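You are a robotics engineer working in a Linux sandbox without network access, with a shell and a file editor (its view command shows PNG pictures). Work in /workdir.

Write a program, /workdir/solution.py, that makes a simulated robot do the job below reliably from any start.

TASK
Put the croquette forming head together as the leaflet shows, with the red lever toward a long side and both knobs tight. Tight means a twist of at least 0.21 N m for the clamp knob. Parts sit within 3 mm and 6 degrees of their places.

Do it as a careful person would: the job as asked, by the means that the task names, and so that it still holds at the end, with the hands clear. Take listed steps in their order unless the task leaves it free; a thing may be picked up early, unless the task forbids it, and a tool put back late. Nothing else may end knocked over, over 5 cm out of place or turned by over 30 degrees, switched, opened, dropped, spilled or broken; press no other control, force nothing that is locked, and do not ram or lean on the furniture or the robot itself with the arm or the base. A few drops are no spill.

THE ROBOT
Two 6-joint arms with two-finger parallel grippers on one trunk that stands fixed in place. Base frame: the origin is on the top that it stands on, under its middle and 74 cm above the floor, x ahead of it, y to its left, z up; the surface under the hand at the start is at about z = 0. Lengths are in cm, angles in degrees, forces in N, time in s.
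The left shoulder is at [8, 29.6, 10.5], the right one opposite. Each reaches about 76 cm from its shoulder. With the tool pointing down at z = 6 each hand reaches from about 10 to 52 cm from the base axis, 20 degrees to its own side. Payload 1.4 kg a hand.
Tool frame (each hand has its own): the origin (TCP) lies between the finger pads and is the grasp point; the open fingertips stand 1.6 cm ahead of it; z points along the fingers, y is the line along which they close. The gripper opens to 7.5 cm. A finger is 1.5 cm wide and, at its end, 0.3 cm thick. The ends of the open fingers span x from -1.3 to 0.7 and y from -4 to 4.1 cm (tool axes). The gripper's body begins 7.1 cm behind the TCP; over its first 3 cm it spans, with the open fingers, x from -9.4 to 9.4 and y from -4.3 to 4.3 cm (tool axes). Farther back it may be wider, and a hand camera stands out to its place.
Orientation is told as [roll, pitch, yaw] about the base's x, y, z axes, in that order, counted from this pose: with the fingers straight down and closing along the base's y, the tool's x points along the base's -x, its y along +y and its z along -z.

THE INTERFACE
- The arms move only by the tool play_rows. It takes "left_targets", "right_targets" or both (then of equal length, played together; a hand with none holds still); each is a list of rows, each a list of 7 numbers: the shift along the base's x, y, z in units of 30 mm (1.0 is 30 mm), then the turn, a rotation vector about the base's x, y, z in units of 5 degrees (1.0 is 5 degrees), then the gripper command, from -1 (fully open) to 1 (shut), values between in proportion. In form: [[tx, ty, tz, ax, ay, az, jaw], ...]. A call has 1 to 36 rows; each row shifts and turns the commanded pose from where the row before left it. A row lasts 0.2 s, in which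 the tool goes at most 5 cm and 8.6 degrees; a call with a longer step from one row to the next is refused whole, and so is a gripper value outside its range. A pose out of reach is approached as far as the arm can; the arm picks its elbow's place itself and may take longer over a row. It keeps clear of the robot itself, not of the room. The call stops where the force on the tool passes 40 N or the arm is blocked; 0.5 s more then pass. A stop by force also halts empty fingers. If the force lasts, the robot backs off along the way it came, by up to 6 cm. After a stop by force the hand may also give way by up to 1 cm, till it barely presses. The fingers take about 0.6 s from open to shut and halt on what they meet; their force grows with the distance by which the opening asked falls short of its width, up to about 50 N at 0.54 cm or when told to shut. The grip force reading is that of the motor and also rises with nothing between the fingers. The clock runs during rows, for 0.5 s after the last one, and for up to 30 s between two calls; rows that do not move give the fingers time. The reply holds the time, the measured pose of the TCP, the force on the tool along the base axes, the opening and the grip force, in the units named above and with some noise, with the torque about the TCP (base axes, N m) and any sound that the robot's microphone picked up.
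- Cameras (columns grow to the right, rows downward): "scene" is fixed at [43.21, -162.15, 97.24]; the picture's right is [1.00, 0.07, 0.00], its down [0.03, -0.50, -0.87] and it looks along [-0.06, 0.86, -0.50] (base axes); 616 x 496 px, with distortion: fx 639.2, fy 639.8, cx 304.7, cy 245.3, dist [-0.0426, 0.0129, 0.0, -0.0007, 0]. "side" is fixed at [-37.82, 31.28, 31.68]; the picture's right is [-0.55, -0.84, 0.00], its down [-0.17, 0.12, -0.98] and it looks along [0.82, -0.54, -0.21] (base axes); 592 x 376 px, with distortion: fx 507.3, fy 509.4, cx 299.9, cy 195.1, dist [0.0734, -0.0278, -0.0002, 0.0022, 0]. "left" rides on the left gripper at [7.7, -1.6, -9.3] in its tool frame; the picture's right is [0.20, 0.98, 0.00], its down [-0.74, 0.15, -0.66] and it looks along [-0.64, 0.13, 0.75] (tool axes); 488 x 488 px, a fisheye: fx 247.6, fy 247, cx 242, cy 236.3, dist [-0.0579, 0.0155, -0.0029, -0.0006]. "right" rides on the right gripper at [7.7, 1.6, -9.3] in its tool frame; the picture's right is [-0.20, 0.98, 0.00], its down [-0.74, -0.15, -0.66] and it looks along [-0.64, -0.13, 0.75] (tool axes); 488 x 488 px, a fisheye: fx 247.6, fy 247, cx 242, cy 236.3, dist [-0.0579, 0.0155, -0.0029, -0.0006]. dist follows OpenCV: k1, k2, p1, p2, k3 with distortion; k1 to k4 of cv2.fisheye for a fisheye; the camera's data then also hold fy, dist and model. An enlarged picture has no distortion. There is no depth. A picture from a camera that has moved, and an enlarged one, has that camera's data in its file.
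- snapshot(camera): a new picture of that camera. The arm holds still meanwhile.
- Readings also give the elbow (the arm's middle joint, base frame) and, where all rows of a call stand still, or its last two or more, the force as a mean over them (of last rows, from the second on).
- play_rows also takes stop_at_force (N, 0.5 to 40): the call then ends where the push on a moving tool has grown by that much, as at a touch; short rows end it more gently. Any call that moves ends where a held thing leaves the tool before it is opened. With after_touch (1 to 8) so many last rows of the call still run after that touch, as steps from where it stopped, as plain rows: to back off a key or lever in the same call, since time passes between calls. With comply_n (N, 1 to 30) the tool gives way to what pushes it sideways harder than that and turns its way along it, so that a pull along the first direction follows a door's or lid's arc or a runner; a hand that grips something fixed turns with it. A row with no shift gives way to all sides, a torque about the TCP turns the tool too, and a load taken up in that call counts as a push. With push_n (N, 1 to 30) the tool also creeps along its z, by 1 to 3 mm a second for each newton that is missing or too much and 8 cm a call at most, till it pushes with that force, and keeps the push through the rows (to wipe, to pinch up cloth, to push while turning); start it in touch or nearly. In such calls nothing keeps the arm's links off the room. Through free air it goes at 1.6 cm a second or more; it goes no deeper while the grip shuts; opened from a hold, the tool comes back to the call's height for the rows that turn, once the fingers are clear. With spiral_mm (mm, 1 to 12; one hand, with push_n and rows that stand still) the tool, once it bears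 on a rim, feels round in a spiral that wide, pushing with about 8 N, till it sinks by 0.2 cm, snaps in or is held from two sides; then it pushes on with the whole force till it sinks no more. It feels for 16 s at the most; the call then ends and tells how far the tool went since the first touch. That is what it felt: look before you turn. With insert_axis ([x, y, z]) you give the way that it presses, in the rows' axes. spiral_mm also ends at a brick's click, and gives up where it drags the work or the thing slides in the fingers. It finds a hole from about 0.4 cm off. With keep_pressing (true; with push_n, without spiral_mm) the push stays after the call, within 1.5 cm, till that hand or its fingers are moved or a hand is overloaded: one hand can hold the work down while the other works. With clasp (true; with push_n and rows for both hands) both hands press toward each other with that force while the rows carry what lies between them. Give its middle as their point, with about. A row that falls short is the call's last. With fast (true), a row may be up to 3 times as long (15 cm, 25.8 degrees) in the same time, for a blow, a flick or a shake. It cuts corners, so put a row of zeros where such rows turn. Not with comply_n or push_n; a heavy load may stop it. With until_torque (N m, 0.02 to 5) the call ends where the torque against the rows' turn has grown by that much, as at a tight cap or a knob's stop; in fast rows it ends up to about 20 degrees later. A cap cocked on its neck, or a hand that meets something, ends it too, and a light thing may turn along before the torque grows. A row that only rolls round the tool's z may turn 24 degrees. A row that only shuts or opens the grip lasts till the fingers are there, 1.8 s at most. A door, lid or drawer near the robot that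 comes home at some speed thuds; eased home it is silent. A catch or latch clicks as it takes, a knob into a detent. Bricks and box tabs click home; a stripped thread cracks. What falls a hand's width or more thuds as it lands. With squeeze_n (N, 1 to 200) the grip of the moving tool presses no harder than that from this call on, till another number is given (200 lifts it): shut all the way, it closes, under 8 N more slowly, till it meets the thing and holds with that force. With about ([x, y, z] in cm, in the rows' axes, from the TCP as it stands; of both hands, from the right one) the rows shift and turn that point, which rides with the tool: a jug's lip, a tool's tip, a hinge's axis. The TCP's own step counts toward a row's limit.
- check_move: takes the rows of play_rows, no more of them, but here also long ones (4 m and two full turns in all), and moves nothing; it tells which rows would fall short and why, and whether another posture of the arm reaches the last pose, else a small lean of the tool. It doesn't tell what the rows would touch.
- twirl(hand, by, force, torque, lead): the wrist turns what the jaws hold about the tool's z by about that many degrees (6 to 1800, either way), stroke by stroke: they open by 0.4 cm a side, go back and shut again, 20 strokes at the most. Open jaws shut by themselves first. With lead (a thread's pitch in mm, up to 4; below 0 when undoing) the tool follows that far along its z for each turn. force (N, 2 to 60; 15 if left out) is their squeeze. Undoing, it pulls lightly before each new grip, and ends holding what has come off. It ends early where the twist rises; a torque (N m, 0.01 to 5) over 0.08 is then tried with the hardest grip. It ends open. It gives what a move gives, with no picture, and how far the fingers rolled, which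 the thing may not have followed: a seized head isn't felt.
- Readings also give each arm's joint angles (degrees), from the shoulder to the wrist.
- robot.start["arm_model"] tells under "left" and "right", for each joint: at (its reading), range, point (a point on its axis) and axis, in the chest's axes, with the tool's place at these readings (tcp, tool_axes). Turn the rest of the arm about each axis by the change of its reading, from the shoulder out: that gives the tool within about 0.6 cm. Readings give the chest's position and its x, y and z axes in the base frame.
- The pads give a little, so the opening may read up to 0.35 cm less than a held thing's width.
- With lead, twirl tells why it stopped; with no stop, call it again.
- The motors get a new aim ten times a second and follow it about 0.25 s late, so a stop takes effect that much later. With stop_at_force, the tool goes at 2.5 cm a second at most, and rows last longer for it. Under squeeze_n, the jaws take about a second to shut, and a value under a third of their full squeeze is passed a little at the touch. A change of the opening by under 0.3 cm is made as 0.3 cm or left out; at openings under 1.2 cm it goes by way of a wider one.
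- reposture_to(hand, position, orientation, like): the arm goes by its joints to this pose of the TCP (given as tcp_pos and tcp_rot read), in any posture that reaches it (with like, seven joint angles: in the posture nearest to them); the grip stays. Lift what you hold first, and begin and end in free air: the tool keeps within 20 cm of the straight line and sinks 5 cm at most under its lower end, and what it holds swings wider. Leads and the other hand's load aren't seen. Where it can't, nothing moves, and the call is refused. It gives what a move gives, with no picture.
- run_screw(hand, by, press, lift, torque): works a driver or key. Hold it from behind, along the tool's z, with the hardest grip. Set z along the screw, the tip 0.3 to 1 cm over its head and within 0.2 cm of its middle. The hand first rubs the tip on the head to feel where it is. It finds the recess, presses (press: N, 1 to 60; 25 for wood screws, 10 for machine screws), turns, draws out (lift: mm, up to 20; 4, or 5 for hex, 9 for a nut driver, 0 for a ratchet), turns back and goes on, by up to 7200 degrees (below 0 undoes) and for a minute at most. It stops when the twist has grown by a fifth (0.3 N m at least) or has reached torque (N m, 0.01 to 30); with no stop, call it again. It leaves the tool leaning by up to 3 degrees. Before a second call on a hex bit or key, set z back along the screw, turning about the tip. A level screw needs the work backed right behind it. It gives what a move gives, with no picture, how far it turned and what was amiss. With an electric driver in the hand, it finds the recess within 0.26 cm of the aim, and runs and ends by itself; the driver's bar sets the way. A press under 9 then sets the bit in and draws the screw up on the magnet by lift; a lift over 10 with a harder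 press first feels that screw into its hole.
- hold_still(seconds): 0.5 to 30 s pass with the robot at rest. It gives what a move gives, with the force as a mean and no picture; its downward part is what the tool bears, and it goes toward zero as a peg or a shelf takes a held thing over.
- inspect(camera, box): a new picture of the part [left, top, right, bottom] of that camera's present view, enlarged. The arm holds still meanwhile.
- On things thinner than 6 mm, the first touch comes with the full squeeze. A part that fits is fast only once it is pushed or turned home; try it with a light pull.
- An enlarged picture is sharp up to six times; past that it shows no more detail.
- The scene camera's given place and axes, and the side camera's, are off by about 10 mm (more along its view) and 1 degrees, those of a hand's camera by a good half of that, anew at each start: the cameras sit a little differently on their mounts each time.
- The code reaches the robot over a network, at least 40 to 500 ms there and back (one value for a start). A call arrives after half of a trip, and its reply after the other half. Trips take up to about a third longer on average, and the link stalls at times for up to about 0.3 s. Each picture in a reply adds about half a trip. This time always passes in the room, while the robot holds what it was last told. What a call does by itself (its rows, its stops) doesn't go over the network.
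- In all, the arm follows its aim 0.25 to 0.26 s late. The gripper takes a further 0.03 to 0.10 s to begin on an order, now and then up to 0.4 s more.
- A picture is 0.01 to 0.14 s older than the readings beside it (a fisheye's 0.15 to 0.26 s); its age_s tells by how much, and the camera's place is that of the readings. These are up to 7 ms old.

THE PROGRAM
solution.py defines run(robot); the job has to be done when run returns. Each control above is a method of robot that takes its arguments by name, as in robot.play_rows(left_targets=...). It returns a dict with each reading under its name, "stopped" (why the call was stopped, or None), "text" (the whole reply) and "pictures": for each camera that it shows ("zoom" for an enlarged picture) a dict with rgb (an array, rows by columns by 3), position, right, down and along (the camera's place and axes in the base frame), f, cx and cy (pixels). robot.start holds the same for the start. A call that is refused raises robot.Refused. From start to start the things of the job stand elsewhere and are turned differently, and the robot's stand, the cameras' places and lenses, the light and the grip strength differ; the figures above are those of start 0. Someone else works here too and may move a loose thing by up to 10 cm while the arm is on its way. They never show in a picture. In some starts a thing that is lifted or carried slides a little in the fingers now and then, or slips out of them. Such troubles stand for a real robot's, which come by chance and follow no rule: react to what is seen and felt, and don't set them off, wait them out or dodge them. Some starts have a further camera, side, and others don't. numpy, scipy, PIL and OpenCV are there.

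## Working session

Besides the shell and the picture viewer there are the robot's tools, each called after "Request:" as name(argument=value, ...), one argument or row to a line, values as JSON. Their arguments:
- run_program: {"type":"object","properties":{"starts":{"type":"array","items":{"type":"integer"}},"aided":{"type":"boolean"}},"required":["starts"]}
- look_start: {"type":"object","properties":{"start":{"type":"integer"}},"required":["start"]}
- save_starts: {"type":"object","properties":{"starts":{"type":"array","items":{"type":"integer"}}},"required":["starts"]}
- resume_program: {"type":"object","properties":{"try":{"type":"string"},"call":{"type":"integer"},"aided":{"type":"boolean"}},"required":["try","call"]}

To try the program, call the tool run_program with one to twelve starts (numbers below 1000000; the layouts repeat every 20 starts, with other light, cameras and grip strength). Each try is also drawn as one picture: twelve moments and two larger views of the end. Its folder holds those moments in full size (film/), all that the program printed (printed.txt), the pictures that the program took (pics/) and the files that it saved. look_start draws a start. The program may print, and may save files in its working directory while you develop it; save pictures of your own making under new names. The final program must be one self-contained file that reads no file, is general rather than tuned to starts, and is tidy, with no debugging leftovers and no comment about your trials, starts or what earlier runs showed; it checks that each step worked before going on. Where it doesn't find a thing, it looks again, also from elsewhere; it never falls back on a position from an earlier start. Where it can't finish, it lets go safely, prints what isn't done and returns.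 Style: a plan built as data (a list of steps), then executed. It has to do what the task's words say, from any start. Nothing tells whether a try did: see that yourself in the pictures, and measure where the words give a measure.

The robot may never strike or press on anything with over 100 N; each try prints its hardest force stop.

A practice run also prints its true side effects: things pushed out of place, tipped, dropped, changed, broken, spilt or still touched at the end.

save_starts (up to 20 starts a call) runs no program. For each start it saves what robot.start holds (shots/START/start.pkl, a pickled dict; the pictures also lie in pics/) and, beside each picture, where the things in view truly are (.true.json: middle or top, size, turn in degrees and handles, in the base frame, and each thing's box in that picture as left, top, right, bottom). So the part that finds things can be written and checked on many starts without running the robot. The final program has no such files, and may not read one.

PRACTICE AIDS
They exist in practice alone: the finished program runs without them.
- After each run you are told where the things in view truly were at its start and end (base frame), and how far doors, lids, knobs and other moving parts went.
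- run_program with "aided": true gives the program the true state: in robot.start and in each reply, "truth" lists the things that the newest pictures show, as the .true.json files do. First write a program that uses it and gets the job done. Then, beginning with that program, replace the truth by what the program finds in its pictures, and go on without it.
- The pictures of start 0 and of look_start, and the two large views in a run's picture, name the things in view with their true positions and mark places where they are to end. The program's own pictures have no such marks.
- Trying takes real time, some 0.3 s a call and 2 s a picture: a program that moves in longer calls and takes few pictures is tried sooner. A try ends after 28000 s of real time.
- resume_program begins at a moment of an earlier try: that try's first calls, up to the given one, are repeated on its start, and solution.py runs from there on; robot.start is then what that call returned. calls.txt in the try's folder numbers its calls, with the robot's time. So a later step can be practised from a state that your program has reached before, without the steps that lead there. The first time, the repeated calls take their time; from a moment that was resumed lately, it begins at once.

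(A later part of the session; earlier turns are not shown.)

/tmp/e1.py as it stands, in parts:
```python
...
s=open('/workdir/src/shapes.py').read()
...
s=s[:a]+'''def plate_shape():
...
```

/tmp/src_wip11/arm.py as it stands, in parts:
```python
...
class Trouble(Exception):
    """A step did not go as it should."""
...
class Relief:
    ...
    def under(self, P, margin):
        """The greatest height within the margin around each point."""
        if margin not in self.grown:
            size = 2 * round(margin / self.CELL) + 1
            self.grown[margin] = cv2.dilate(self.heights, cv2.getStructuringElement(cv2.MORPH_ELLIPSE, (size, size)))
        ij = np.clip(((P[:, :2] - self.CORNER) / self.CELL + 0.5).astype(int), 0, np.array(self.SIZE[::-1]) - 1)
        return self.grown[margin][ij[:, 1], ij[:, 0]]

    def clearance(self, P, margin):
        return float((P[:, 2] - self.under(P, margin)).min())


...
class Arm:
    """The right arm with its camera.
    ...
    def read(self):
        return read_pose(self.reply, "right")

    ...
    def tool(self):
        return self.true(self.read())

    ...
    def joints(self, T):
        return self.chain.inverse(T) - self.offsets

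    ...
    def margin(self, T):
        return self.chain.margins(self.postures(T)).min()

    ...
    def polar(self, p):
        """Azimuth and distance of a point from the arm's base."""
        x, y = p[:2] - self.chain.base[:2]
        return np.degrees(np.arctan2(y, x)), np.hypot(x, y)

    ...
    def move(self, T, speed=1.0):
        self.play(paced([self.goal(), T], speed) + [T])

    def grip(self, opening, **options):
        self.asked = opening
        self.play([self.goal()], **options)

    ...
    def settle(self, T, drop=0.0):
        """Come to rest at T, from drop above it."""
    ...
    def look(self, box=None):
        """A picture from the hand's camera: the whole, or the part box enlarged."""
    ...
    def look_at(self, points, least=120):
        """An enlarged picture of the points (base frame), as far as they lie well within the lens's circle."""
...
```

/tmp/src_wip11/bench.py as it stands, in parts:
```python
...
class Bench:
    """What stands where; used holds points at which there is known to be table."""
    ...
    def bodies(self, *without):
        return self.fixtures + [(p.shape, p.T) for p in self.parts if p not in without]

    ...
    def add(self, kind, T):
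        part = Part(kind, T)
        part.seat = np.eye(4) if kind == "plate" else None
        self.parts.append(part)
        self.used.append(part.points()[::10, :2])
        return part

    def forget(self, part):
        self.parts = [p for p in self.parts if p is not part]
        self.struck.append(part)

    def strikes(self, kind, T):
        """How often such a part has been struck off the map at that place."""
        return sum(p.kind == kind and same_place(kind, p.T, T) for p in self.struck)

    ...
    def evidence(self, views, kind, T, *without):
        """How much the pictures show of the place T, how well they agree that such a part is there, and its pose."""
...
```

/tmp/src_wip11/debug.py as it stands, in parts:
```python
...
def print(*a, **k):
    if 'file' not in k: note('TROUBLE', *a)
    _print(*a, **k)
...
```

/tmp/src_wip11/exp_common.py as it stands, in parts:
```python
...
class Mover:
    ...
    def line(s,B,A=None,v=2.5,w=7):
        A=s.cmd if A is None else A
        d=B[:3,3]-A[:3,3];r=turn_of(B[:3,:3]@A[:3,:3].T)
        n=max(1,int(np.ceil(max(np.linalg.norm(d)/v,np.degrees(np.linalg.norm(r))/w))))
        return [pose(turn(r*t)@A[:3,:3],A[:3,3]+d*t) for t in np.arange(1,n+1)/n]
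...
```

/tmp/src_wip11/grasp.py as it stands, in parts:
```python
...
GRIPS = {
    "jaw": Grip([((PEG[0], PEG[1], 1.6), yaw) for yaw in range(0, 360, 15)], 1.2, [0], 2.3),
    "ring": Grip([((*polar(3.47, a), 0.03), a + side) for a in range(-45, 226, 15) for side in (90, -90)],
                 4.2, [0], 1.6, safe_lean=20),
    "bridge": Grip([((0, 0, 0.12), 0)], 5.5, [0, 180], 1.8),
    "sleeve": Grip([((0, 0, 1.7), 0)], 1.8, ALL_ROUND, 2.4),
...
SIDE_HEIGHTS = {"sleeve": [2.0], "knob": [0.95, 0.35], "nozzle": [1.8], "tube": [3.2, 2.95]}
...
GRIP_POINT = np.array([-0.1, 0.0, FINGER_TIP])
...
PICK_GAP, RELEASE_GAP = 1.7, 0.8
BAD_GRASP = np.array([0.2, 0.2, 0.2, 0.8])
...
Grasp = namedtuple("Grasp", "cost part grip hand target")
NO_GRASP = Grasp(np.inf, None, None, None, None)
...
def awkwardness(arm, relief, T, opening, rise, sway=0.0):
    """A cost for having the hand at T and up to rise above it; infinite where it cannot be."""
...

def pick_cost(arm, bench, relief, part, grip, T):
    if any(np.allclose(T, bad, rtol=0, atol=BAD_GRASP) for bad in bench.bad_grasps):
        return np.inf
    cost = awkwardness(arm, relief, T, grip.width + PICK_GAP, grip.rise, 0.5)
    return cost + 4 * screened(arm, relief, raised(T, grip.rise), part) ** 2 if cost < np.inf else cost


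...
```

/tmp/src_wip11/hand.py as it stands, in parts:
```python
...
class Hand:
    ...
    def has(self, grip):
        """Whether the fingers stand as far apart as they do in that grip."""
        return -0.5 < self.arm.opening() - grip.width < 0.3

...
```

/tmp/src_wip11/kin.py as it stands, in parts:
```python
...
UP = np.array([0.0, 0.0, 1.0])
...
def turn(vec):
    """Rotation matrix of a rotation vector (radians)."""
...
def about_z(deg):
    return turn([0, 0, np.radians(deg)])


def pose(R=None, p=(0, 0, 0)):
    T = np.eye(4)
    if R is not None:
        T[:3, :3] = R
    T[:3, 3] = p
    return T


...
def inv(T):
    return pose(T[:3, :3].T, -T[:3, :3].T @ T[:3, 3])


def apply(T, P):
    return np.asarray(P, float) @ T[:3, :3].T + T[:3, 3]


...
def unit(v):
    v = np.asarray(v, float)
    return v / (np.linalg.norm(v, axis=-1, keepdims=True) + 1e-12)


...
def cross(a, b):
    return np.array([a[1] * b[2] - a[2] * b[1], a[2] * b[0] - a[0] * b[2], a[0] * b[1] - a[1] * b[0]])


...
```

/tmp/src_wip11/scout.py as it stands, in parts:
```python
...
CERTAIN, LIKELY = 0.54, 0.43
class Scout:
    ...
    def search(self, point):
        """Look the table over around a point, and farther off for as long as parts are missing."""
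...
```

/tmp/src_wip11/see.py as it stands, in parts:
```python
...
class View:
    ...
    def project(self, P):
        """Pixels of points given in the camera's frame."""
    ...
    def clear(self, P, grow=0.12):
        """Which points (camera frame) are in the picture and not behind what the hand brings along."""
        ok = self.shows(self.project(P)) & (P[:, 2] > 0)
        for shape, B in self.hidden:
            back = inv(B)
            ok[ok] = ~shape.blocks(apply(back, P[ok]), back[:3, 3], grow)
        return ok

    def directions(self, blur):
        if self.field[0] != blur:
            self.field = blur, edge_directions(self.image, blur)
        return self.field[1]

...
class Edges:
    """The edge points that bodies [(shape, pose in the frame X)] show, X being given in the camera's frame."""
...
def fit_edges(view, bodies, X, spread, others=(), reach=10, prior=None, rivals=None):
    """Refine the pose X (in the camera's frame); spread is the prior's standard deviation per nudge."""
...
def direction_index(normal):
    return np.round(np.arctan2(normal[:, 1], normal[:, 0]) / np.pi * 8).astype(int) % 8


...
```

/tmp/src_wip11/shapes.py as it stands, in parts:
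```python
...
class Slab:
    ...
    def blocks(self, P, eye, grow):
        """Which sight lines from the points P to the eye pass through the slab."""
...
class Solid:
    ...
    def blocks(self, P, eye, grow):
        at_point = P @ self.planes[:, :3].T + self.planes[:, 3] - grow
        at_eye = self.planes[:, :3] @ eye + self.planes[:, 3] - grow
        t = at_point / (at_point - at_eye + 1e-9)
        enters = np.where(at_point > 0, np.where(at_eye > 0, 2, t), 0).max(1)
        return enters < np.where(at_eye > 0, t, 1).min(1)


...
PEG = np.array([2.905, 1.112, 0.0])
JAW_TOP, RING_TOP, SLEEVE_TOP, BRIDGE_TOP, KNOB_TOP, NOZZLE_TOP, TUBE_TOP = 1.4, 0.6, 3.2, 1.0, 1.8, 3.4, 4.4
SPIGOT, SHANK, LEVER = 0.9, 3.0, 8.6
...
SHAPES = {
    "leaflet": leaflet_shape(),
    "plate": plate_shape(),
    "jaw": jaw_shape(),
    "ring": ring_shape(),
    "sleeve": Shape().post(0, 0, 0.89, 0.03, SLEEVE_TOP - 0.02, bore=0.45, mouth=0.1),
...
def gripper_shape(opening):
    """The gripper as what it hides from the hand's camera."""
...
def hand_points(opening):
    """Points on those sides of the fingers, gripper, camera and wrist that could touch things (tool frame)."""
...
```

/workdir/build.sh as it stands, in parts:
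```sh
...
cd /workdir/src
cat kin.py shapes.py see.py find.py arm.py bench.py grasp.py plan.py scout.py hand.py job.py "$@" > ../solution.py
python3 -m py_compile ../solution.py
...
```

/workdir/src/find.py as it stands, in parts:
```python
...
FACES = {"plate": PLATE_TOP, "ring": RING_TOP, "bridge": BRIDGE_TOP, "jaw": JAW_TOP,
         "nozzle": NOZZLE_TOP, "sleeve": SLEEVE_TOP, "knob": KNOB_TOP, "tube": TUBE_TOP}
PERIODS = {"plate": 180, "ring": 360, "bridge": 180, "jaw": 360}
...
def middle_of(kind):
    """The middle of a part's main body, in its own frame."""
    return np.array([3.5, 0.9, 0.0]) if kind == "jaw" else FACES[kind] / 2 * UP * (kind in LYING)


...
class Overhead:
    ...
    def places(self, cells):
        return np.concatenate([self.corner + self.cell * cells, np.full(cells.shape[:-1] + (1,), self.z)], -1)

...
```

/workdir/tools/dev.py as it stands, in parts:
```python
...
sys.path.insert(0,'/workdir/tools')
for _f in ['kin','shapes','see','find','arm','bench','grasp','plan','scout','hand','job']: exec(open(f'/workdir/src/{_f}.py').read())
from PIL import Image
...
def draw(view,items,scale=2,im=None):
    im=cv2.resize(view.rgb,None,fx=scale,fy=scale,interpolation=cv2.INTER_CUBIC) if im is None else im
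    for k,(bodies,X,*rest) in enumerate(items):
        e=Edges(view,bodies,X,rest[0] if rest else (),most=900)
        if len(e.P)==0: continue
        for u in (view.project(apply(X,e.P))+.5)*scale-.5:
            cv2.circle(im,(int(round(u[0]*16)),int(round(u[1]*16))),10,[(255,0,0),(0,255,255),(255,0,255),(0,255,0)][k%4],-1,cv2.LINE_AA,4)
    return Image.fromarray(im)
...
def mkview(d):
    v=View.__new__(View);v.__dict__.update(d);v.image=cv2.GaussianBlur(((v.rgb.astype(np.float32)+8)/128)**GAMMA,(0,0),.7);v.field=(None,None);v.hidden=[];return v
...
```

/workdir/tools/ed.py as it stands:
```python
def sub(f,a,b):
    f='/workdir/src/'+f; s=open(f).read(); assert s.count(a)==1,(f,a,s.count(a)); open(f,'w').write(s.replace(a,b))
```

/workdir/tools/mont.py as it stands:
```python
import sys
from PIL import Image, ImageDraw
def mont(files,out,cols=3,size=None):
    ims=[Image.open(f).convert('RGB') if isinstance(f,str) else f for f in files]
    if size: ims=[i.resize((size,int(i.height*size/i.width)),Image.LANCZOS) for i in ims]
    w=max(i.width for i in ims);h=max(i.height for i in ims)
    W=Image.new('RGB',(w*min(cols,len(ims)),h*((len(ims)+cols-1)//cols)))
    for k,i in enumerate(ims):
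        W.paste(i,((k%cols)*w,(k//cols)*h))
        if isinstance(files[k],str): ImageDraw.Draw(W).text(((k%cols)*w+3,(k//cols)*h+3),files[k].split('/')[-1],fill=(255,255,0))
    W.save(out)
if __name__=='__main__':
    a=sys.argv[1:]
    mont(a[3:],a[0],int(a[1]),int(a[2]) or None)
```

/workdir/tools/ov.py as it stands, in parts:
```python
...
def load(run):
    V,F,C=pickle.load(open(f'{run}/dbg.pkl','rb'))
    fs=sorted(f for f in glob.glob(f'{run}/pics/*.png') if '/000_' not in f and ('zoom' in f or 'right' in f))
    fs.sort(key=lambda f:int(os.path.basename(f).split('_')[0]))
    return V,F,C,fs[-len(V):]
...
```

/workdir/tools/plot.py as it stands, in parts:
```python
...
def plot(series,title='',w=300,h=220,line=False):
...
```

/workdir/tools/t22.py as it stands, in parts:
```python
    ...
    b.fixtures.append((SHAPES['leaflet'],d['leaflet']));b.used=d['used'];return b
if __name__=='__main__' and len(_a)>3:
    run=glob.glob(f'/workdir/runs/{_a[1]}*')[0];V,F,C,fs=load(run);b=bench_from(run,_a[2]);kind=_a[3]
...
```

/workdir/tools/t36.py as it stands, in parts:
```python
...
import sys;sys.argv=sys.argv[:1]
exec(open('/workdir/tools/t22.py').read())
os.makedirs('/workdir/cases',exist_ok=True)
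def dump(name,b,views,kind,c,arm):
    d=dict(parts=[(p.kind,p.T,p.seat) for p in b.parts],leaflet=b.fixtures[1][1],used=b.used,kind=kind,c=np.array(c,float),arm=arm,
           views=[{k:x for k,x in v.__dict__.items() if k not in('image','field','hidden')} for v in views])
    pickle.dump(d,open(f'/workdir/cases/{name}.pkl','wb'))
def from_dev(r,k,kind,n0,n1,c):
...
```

```bash
cd /workdir; cat > src/sprawl.py <<'E'


# ---------------------------------------------------------------- parts that have come down askew or on the work

# By how many degrees a part may be tilted, and in what steps its turns are tried.
SPRAWLS = {kind: (180, 18) for kind in FACES} | {"ring": (77, 11), "bridge": (63, 9)}
ASKEW = np.array([0.6, 0.6, 0.6, 0.12, 0.12, 0.15])
# centre and axis: where and along which line the pads meet the part (its frame); cost: how infirm that hold is.
Pinch = namedtuple("Pinch", "centre axis width cost")


def pinches_round(centre, width, cost=0.0):
    return [Pinch(centre, (*polar(1, a), 0), width, cost) for a in range(0, 180, 15)]


def pinches_by_faces(places, thickness):
    return [Pinch((x, y, thickness / 2), UP, thickness, 0.5) for x, y in places]


PINCHES = {
    "jaw": pinches_round(PEG + 2.2 * UP, 1.2) + pinches_by_faces([(1.1, 1.1), (4.6, -1.1), (3.9, 2.8)], JAW_TOP),
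    "ring": [Pinch((*polar(3.54, a), 0.5), (*polar(1, a), 0), 4.2, 0.0) for a in range(-45, 226, 15)]
    + pinches_round((0, -LEVER, 1.8), 1.8, 2.0)
    + pinches_by_faces([polar(4.2, a) for a in range(-60, 241, 15)], RING_TOP),
    "bridge": [Pinch((0, 0, 0.7), (0, 1, 0), 5.5, 0.0)]
    + pinches_by_faces([(0, 1.8), (0, -1.8), (3, 0), (-3, 0), (7, 0), (-7, 0)], BRIDGE_TOP),
} | {kind: pinches_round(heights[0] * UP, GRIPS[kind].width) for kind, heights in SIDE_HEIGHTS.items()}


def spread_tips(steepest, step):
    """Turns that tip the upright by up to steepest degrees, evenly spread at about that step."""
    counts = {tilt: max(1, round(360 * np.sin(np.radians(tilt)) / step)) for tilt in range(0, steepest + 1, step)}
    return [turn([*polar(np.radians(tilt), 360 * k / n), 0]) for tilt, n in counts.items() for k in range(n)]


def strange_edges(view, bench):
    """Per direction, those edges in the picture that the map does not account for."""
    field, eye = view.directions(5), inv(view.T)
    uv, normal, _ = Edges(view, bench.bodies(), eye, most=5000).seen(eye)
    known, (column, row) = np.zeros_like(field), np.round(uv).astype(int).T
    for beside in (-1, 0, 1):
        known[(direction_index(normal) + beside) % 8, row, column] = 1
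    return (field - field.mean(0, np.float32)) * [1 - cv2.dilate(layer, np.ones((11, 11))) for layer in known]


class EdgeCloud:
    """How well some pictures agree on a strange edge, for each direction and each cell of the space over the table."""

    CELL, HALF, HEIGHT = 0.5, 19.0, 13.0
    DIRECTIONS = np.array([R[:, 2] for R in spread_tips(80, 26)])

    def __init__(self, views, centre, bench):
        across = np.arange(-self.HALF, self.HALF, self.CELL)
        z, y, x = np.meshgrid(np.arange(0, self.HEIGHT, self.CELL), across, across, indexing="ij")
        self.places = np.stack([centre[0] + x, centre[1] + y, z], -1)
        P, (leaflet, stand) = self.places.reshape(-1, 3), bench.fixtures[1]
        table = ConvexHull(np.vstack(bench.used)).equations
        total, count = np.zeros((len(self.DIRECTIONS), len(P)), np.float32), np.ones(len(P), np.float32)
        for view in views:
            eye, lens = inv(view.T), view.T[:3, 3]
            behind = P + (P - lens) * P[:, 2:] / (lens[2] - P[:, 2:])
            shown = np.nonzero((behind[:, :2] @ table[:, :2].T + table[:, 2]).max(1) < MARGIN)[0]
            shown = shown[view.clear(apply(eye, P[shown]), 0.3)]
            shown = shown[~leaflet.blocks(apply(inv(stand), behind[shown]), apply(inv(stand), lens), 0.5)]
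            uv, *beside = (view.project(apply(eye, P[shown] + d)) for d in np.eye(4, 3, -1) / 10)
            column, row = np.round(uv).astype(int).T
            edges = strange_edges(view, bench)[:, row, column]
            for layer, along in zip(total, np.tensordot(self.DIRECTIONS, beside - uv, 1)):
                layer[shown] += edges[(direction_index(along) + 4) % 8, np.arange(len(shown))]
            count[shown] += 1
        free = bench.relief().under(P, 0.25) <= np.maximum(P[:, 2] - 0.3, 0)
        self.layers = (free * (total.clip(0) / count) ** 2 / 255).reshape(-1, *z.shape).astype(np.uint16)

    def matches(self, kind, most):
        """The likeliest poses of a part, however it lies."""
        shape, (steepest, step), found = SHAPES[kind], SPRAWLS[kind], []
        pick = np.linspace(0, len(shape.points) - 1, 80).astype(int)
        points, tangents = shape.points[pick] - middle_of(kind), shape.tangents[pick]
        for tip, yaw in product(spread_tips(steepest, step), range(0, PERIODS.get(kind, 1), step)):
            R = tip @ about_z(yaw)
            cells = np.round(points @ R.T / self.CELL).astype(int)[:, ::-1]
            first = -cells.min(0)
            size = np.minimum(self.layers.shape[1:] - np.ptp(cells, axis=0), (15, 999, 999))
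            if size[0] > 0:
                total = np.zeros(size, np.uint16)
                for k, (z, y, x) in zip(np.abs(tangents @ R.T @ self.DIRECTIONS.T).argmax(1), cells + first):
                    total += self.layers[k, z:z + size[0], y:y + size[1], x:x + size[2]]
                middle = self.places[tuple(first + np.unravel_index(total.argmax(), size))]
                found.append((int(total.max()), pose(R, middle - R @ middle_of(kind))))
        chosen = []
        for _, T in sorted(found, key=lambda f: -f[0]):
            if len(chosen) < most and all(np.abs(apply(T - U, points)).max() > 2.0 for U in chosen):
                chosen.append(T)
        return chosen


MARGIN = 3.0


def fit_askew(views, kind, T, others, spread=ASKEW):
    """Refine a rough pose in several pictures, one after the other."""
    middle = pose(p=middle_of(kind))
    for reach in (10, 5):
        doubt = np.diag(spread ** 2)
        for view in views:
            eye = inv(view.T)
            fit = fit_edges(view, [(SHAPES[kind], inv(middle))], eye @ T @ middle, doubt,
                            [(shape, eye @ B) for shape, B in others], reach)
            T = view.T @ fit.X @ inv(middle)
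            doubt = np.linalg.inv(np.linalg.inv(doubt) + fit.info) + np.diag((spread / 4) ** 2)
    return T


def find_askew(views, bench, kind, centre):
    """The pose of such a part near the centre, or None if the pictures do not show one."""
    found, relief = [], bench.relief()
    for rough in EdgeCloud(views, centre, bench).matches(kind, 20):
        T = fit_askew(views, kind, rough, bench.bodies())
        seen, points = bench.evidence(views, kind, T), apply(T, SHAPES[kind].points)
        if points[:, 2].min() > -0.5 and relief.clearance(points, 0.75) < 0.8:
            found.append((seen.share * seen.weight / (seen.weight + 0.2) - 0.03 * bench.strikes(kind, T), T))
    support, T = max(found, key=lambda f: f[0], default=(0, None))
    return T if support > CERTAIN else None


def backed(T, distance):
    return T @ pose(p=(0, 0, -distance))


def rescuing_grasp(arm, bench, part):
    """The easiest way to go in along the fingers and pinch the part, so that it can be laid down right side up."""
    best, around, everything = NO_GRASP, bench.relief(part), bench.relief()
    for pinch, sign, swing in product(PINCHES[part.kind], (1, -1), range(0, 360, 10)):
        y = sign * np.array(pinch.axis, float)
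        z = turn(np.radians(swing) * y) @ (UP if abs(y[2]) < 0.5 else (1, 0, 0))
        G = pose(np.array([cross(y, z), y, z]).T, pinch.centre) @ pose(p=0.5 * UP - GRIP_POINT)
        T, opening = part.T @ G, pinch.width + PICK_GAP
        cost = pinch.cost + np.interp(np.degrees(np.arccos(-z[2])), (20, 45, 90, 110, 180), (0, 0.5, 2, 6, 9))
        if T[2, 2] > -0.2 or cost >= best.cost or arm.margin(backed(T, 7)) < 1.5:
            continue
        cost += awkwardness(arm, around, T, opening, 3.0, 0.5) + 2 * any(is_like(T, bad) for bad in bench.bad_grasps)
        points = hand_points(round(opening, 1))
        if (cost < best.cost and everything.clearance(apply(backed(T, 7), points), 0.5) > 0
                and not part.shape.blocks(apply(G, points), apply(G, -1000 * UP), 0.1).any()):
            best = Grasp(cost, part, GRIPS[part.kind]._replace(width=pinch.width), G, None)
    return best


class Rescuer:
    """Finds a missing part however it lies, and lays it on the table again."""

    def __init__(self, hand, scout):
        self.hand, self.scout, self.arm, self.bench = hand, scout, hand.arm, hand.bench

    def close_on(self, grasp):
        arm, bench, part, opening = self.arm, self.bench, grasp.part, grasp.grip.width + PICK_GAP
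        self.hand.reach(backed(part.T @ grasp.hand, 7.0), opening)
        for distance in (7.0, 4.0, 3.5):
            arm.settle(backed(part.T @ grasp.hand, distance))
            views = [arm.look_at(part.points())]
            part.T = fit_askew(views, part.kind, part.T, bench.bodies(part), ASKEW / 2)
            seen = bench.evidence(views, part.kind, part.T, part)
            if seen.weight > 0.5 and seen.share < 0.4:
                raise Trouble(f"the {part.kind} is not where it was")
        T = part.T @ grasp.hand
        bench.bad_grasps.append(T)
        arm.move(T, 0.4)
        arm.move(pose(p=(T - arm.tool())[:3, 3].clip(-0.5, 0.5)) @ T, 0.3)
        arm.grip(0.0)
        if not self.hand.has(grasp.grip):
            arm.grip(opening)
            arm.move(backed(T, 5.0))
            raise Trouble(f"the fingers missed the {part.kind}")

    def rescue(self, kind, centre):
        """Tells whether such a part was found near the centre."""
        arm, bench, hand = self.arm, self.bench, self.hand
        views = [arm.look() for _ in self.scout.circle(centre, 14.0)]
        T = find_askew(views, bench, kind, centre)
        if T is None:
            return False
        part = bench.add(kind, T)
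        try:
            grasp = rescuing_grasp(arm, bench, part)
            if grasp is NO_GRASP:
                raise Trouble(f"the hand cannot get at the {kind}")
            self.close_on(grasp)
        except Trouble:
            bench.forget(part)
            raise
        hand.take_up(part, grasp.grip, inv(arm.tool()) @ part.T)
        hand.free()
        self.scout.search(part.middle())
        return True
E
python3 - <<'E'
exec(open('/workdir/tools/ed.py').read())
sub('grasp.py','''def pick_cost(arm, bench, relief, part, grip, T):
    if any(np.allclose(T, bad, rtol=0, atol=BAD_GRASP) for bad in bench.bad_grasps):
''','''def has_failed(bench, T):
    return any(np.allclose(T, bad, rtol=0, atol=BAD_GRASP) for bad in bench.bad_grasps)


def pick_cost(arm, bench, relief, part, grip, T):
    if has_failed(bench, T):
''')
sub('sprawl.py','any(is_like(T, bad) for bad in bench.bad_grasps)','has_failed(bench, T)')
E
sed -i "s/'hand','job'/'hand','sprawl','job'/" tools/dev.py; sed -i 's/hand.py job.py/hand.py sprawl.py job.py/' build.sh
cat > tools/t37.py <<'E'
# sprawl finder: t37.py CASE
import sys,time
_b=sys.argv[:];sys.argv=sys.argv[:1]
exec(open('/workdir/tools/t22.py').read())
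def case(name):
    d=pickle.load(open(f'/workdir/cases/{name}.pkl','rb'))
    class R: start=d['arm']['start']
    arm=Arm(R);arm.offsets,arm.mount=d['arm']['offsets'],d['arm']['mount'];b=Bench(arm.chain.base)
    for kind,T,seat in d['parts']: b.add(kind,T).seat=seat
    b.fixtures.append((SHAPES['leaflet'],d['leaflet']));b.used=d['used']
    views=[]
    for x in d['views']:
        v=mkview(x);v.hidden=[(gripper_shape(v.opening),inv(arm.mount))];views.append(v)
    return arm,b,views,d['kind'],d['c']
def show_grasp(arm,b,g,fn):
    import matplotlib;matplotlib.use('Agg');import matplotlib.pyplot as plt
    T=g.part.T@g.hand;H=apply(T,hand_points(round(g.grip.width+PICK_GAP,1)));c=T[:3,3];f,ax=plt.subplots(1,3,figsize=(15,5))
    y=unit(T[:3,1]*(1,1,0));x=cross(y,UP)
    for a,(u,v) in zip(ax,((x,y),(x,UP),(y,UP))):
        for p in b.parts:
            P=p.points()-c*(1,1,0);a.plot(P@u,P@v,'.',ms=1,color='r' if p is g.part else 'gray')
        P=H-c*(1,1,0);a.plot(P@u,P@v,'.',ms=1.5,color='b');a.set_xlim(-12,12);a.set_ylim(*((-12,12) if v is not UP else (-1,23)));a.set_aspect(1)
    plt.tight_layout();plt.savefig(fn,dpi=80)
def describe(kind,T): return '%s up %s tilt %.0f minz %.2f'%(apply(T,middle_of(kind)).round(1),T[:3,2].round(2),np.degrees(np.arccos(T[2,2].clip(-1,1))),apply(T,SHAPES[kind].points)[:,2].min())
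if __name__=='__main__' and len(_b)>1:
    arm,b,views,kind,c=case(_b[1])
    def worth(v):
        q=apply(inv(v.T),c); return np.linalg.norm(q)**2/max(q[2],1e-3)
    near=sorted(views,key=worth)[:6] if len(views)>8 else views
    ev=Bench.evidence;out=[]
    def ev2(s,views,kind,T,*w):
        e=ev(s,views,kind,T,*w);out.append((e.share,describe(kind,T)+' w %.1f'%e.weight,T));return e
    Bench.evidence=ev2
    t=time.time();T=find_askew(near,b,kind,c);print('find %.0fs'%(time.time()-t),T is not None and describe(kind,T))
    for k,o in sorted(enumerate(out),key=lambda o:-o[1][0])[:5]: print('  ',k,'%.2f'%o[0],o[1])
    mont([draw(v,[([(SHAPES[kind],max(out,key=lambda o:o[0])[2] if T is None else T)],inv(v.T))],1.0) for v in near],'/tmp/%s.png'%_b[1],4)
    if T is not None:
        pickle.dump(T,open('/tmp/%s.T'%_b[1],'wb'))
        part=b.add(kind,T);t=time.time();g=rescuing_grasp(arm,b,part);print('grasp %.0fs'%(time.time()-t),g.cost)
        if g is not NO_GRASP: print(g.grip.width,'z',(T@g.hand)[:3,2],'y',(T@g.hand)[:3,1],'q',np.degrees(arm.joints(T@g.hand)).round());show_grasp(arm,b,g,'/tmp/%s_g.png'%_b[1])
E
(python3 tools/t37.py 033_start104 > /tmp/o1 2>&1 &  python3 tools/t37.py 032_start55 > /tmp/o2 2>&1; wait); python3 tools/t37.py 032_start99; cat /tmp/o1 /tmp/o2
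```

```text
find 10s [38.6  0.9  2.8] up [-0.56 -0.11 -0.82] tilt 145 minz 0.37
   2 0.71 [38.6  0.9  2.8] up [-0.56 -0.11 -0.82] tilt 145 minz 0.37 w 4.7
   0 0.56 [37.8  0.6  1.6] up [0.59 0.06 0.81] tilt 36 minz 0.06 w 4.7
   15 0.56 [37.8  0.6  1.6] up [0.58 0.06 0.81] tilt 36 minz 0.06 w 4.7
   7 0.54 [37.7  0.8  1.8] up [0.59 0.13 0.8 ] tilt 37 minz 0.53 w 4.7
   14 0.54 [38.1  0.9  1.3] up [0.57 0.06 0.82] tilt 35 minz -0.14 w 4.6
grasp 0s 5.00434783913348
1.4 z [ 0.811 -0.27  -0.519] y [-0.561 -0.11  -0.82 ] q [ 67.  40.  92.  43. 147. -22.]
<string>:138: RuntimeWarning: invalid value encountered in arccos
find 19s [ 51.4 -36.1   4. ] up [ 0.66 -0.31  0.69] tilt 47 minz -0.03
   9 0.74 [ 51.4 -36.1   4. ] up [ 0.66 -0.31  0.69] tilt 47 minz -0.03 w 6.0
   15 0.74 [ 51.4 -36.1   4. ] up [ 0.66 -0.31  0.69] tilt 47 minz -0.03 w 6.0
   1 0.73 [ 51.5 -36.2   4. ] up [ 0.66 -0.31  0.69] tilt 47 minz -0.08 w 6.0
   13 0.70 [ 51.1 -35.5   4.6] up [ 0.66 -0.31  0.69] tilt 47 minz 0.28 w 6.0
   17 0.62 [ 51.3 -36.    4.2] up [ 0.66 -0.31  0.69] tilt 47 minz 0.10 w 6.0
grasp 2s 4.280398259667527
1.8 z [ 0.379 -0.44  -0.814] y [ 0.563  0.808 -0.175] q [  6.  46.  63.  44. 121.  31.]
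Traceback (most recent call last):
  File "/workdir/tools/t37.py", line 40, in <module>
    if g is not NO_GRASP: print(g.grip.width,'z',(T@g.hand)[:3,2],'y',(T@g.hand)[:3,1],'q',np.degrees(arm.joints(T@g.hand)).round());show_grasp(arm,b,g,'/tmp/%s_g.png'%_b[1])
                                                                                                                                     ~~~~~~~~~~^^^^^^^^^^^^^^^^^^^^^^^^^^^^^^^
  File "/workdir/tools/t37.py", line 16, in show_grasp
    import matplotlib;matplotlib.use('Agg');import matplotlib.pyplot as plt
    ^^^^^^^^^^^^^^^^^
ModuleNotFoundError: No module named 'matplotlib'
<string>:138: RuntimeWarning: invalid value encountered in arccos
find 17s [ 46.8 -21.7   4. ] up [0.2  0.16 0.97] tilt 15 minz 1.59
   4 0.74 [ 46.8 -21.7   4. ] up [0.2  0.16 0.97] tilt 15 minz 1.59 w 5.5
   9 0.74 [ 46.8 -21.6   4. ] up [0.2  0.16 0.97] tilt 15 minz 1.59 w 5.5
   1 0.69 [ 46.8 -21.7   4. ] up [0.2  0.17 0.97] tilt 15 minz 2.52 w 5.5
   3 0.69 [ 46.8 -21.7   4. ] up [0.2  0.17 0.97] tilt 15 minz 2.52 w 5.5
   16 0.61 [ 46.8 -21.7   4. ] up [0.2  0.17 0.97] tilt 15 minz 2.55 w 5.5
grasp 0s 1.0618930280841177
4.2 z [ 0.135 -0.069 -0.988] y [-0.274  0.956 -0.104] q [19. 38. 71. 64. 95. -0.]
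Traceback (most recent call last):
  File "/workdir/tools/t37.py", line 40, in <module>
    if g is not NO_GRASP: print(g.grip.width,'z',(T@g.hand)[:3,2],'y',(T@g.hand)[:3,1],'q',np.degrees(arm.joints(T@g.hand)).round());show_grasp(arm,b,g,'/tmp/%s_g.png'%_b[1])
                                                                                                                                     ~~~~~~~~~~^^^^^^^^^^^^^^^^^^^^^^^^^^^^^^^
  File "/workdir/tools/t37.py", line 16, in show_grasp
    import matplotlib;matplotlib.use('Agg');import matplotlib.pyplot as plt
    ^^^^^^^^^^^^^^^^^
ModuleNotFoundError: No module named 'matplotlib'<string>:138: RuntimeWarning: invalid value encountered in arccos
Traceback (most recent call last):
  File "/workdir/tools/t37.py", line 40, in <module>
    if g is not NO_GRASP: print(g.grip.width,'z',(T@g.hand)[:3,2],'y',(T@g.hand)[:3,1],'q',np.degrees(arm.joints(T@g.hand)).round());show_grasp(arm,b,g,'/tmp/%s_g.png'%_b[1])
                                                                                                                                     ~~~~~~~~~~^^^^^^^^^^^^^^^^^^^^^^^^^^^^^^^
  File "/workdir/tools/t37.py", line 16, in show_grasp
    import matplotlib;matplotlib.use('Agg');import matplotlib.pyplot as plt
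    ^^^^^^^^^^^^^^^^^
ModuleNotFoundError: No module named 'matplotlib'
```

```bash
cd /workdir; python3 - <<'E'
s=open('tools/t37.py').read()
a=s.index('def show_grasp');b=s.index('def describe')
s=s[:a]+'''def show_grasp(arm,b,g,fn,T=None):
    T=g.part.T@g.hand if T is None else T;H=apply(T,hand_points(round(g.grip.width+PICK_GAP,1)));c=T[:3,3]*(1,1,0)
    y=unit(T[:3,1]*(1,1,0));x=cross(y,UP);ims=[]
    for u,v in ((x,y),(x,UP),(y,UP)):
        im=np.full((440,440,3),255,np.uint8);o=220 if v is not UP else 420
        if v is UP: cv2.line(im,(0,420),(440,420),(0,160,0))
        for P,col in [(p.points(),(255,0,0) if p is g.part else (150,150,150)) for p in b.parts]+[(H,(0,0,255))]:
            for p in P-c: cv2.circle(im,(int(220+20*p@u),int(o-20*p@v)),int(col[2]==255),col,-1)
        ims.append(Image.fromarray(im))
    mont(ims,fn,3)
'''+s[b:]
open('tools/t37.py','w').write(s)
exec(open('/workdir/tools/ed.py').read())
sub('sprawl.py','np.interp(np.degrees(np.arccos(-z[2])), (20, 45, 90, 110, 180), (0, 0.5, 2, 6, 9))','np.interp(z[2], (-0.95, -0.7, 0, 0.35, 1), (0, 0.5, 2, 6, 9))')
E
(python3 tools/t37.py 033_start104 > /tmp/o1 2>&1 &  python3 tools/t37.py 032_start55 > /tmp/o2 2>&1; wait); python3 tools/t37.py 032_start99 | tail -1; python3 tools/mont.py /tmp/a.png 1 0 /tmp/033_start104_g.png /tmp/032_start55_g.png /tmp/032_start99_g.png
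```

```text
1.4 z [ 0.811 -0.27  -0.519] y [-0.561 -0.11  -0.82 ] q [ 67.  40.  92.  43. 147. -22.]
```

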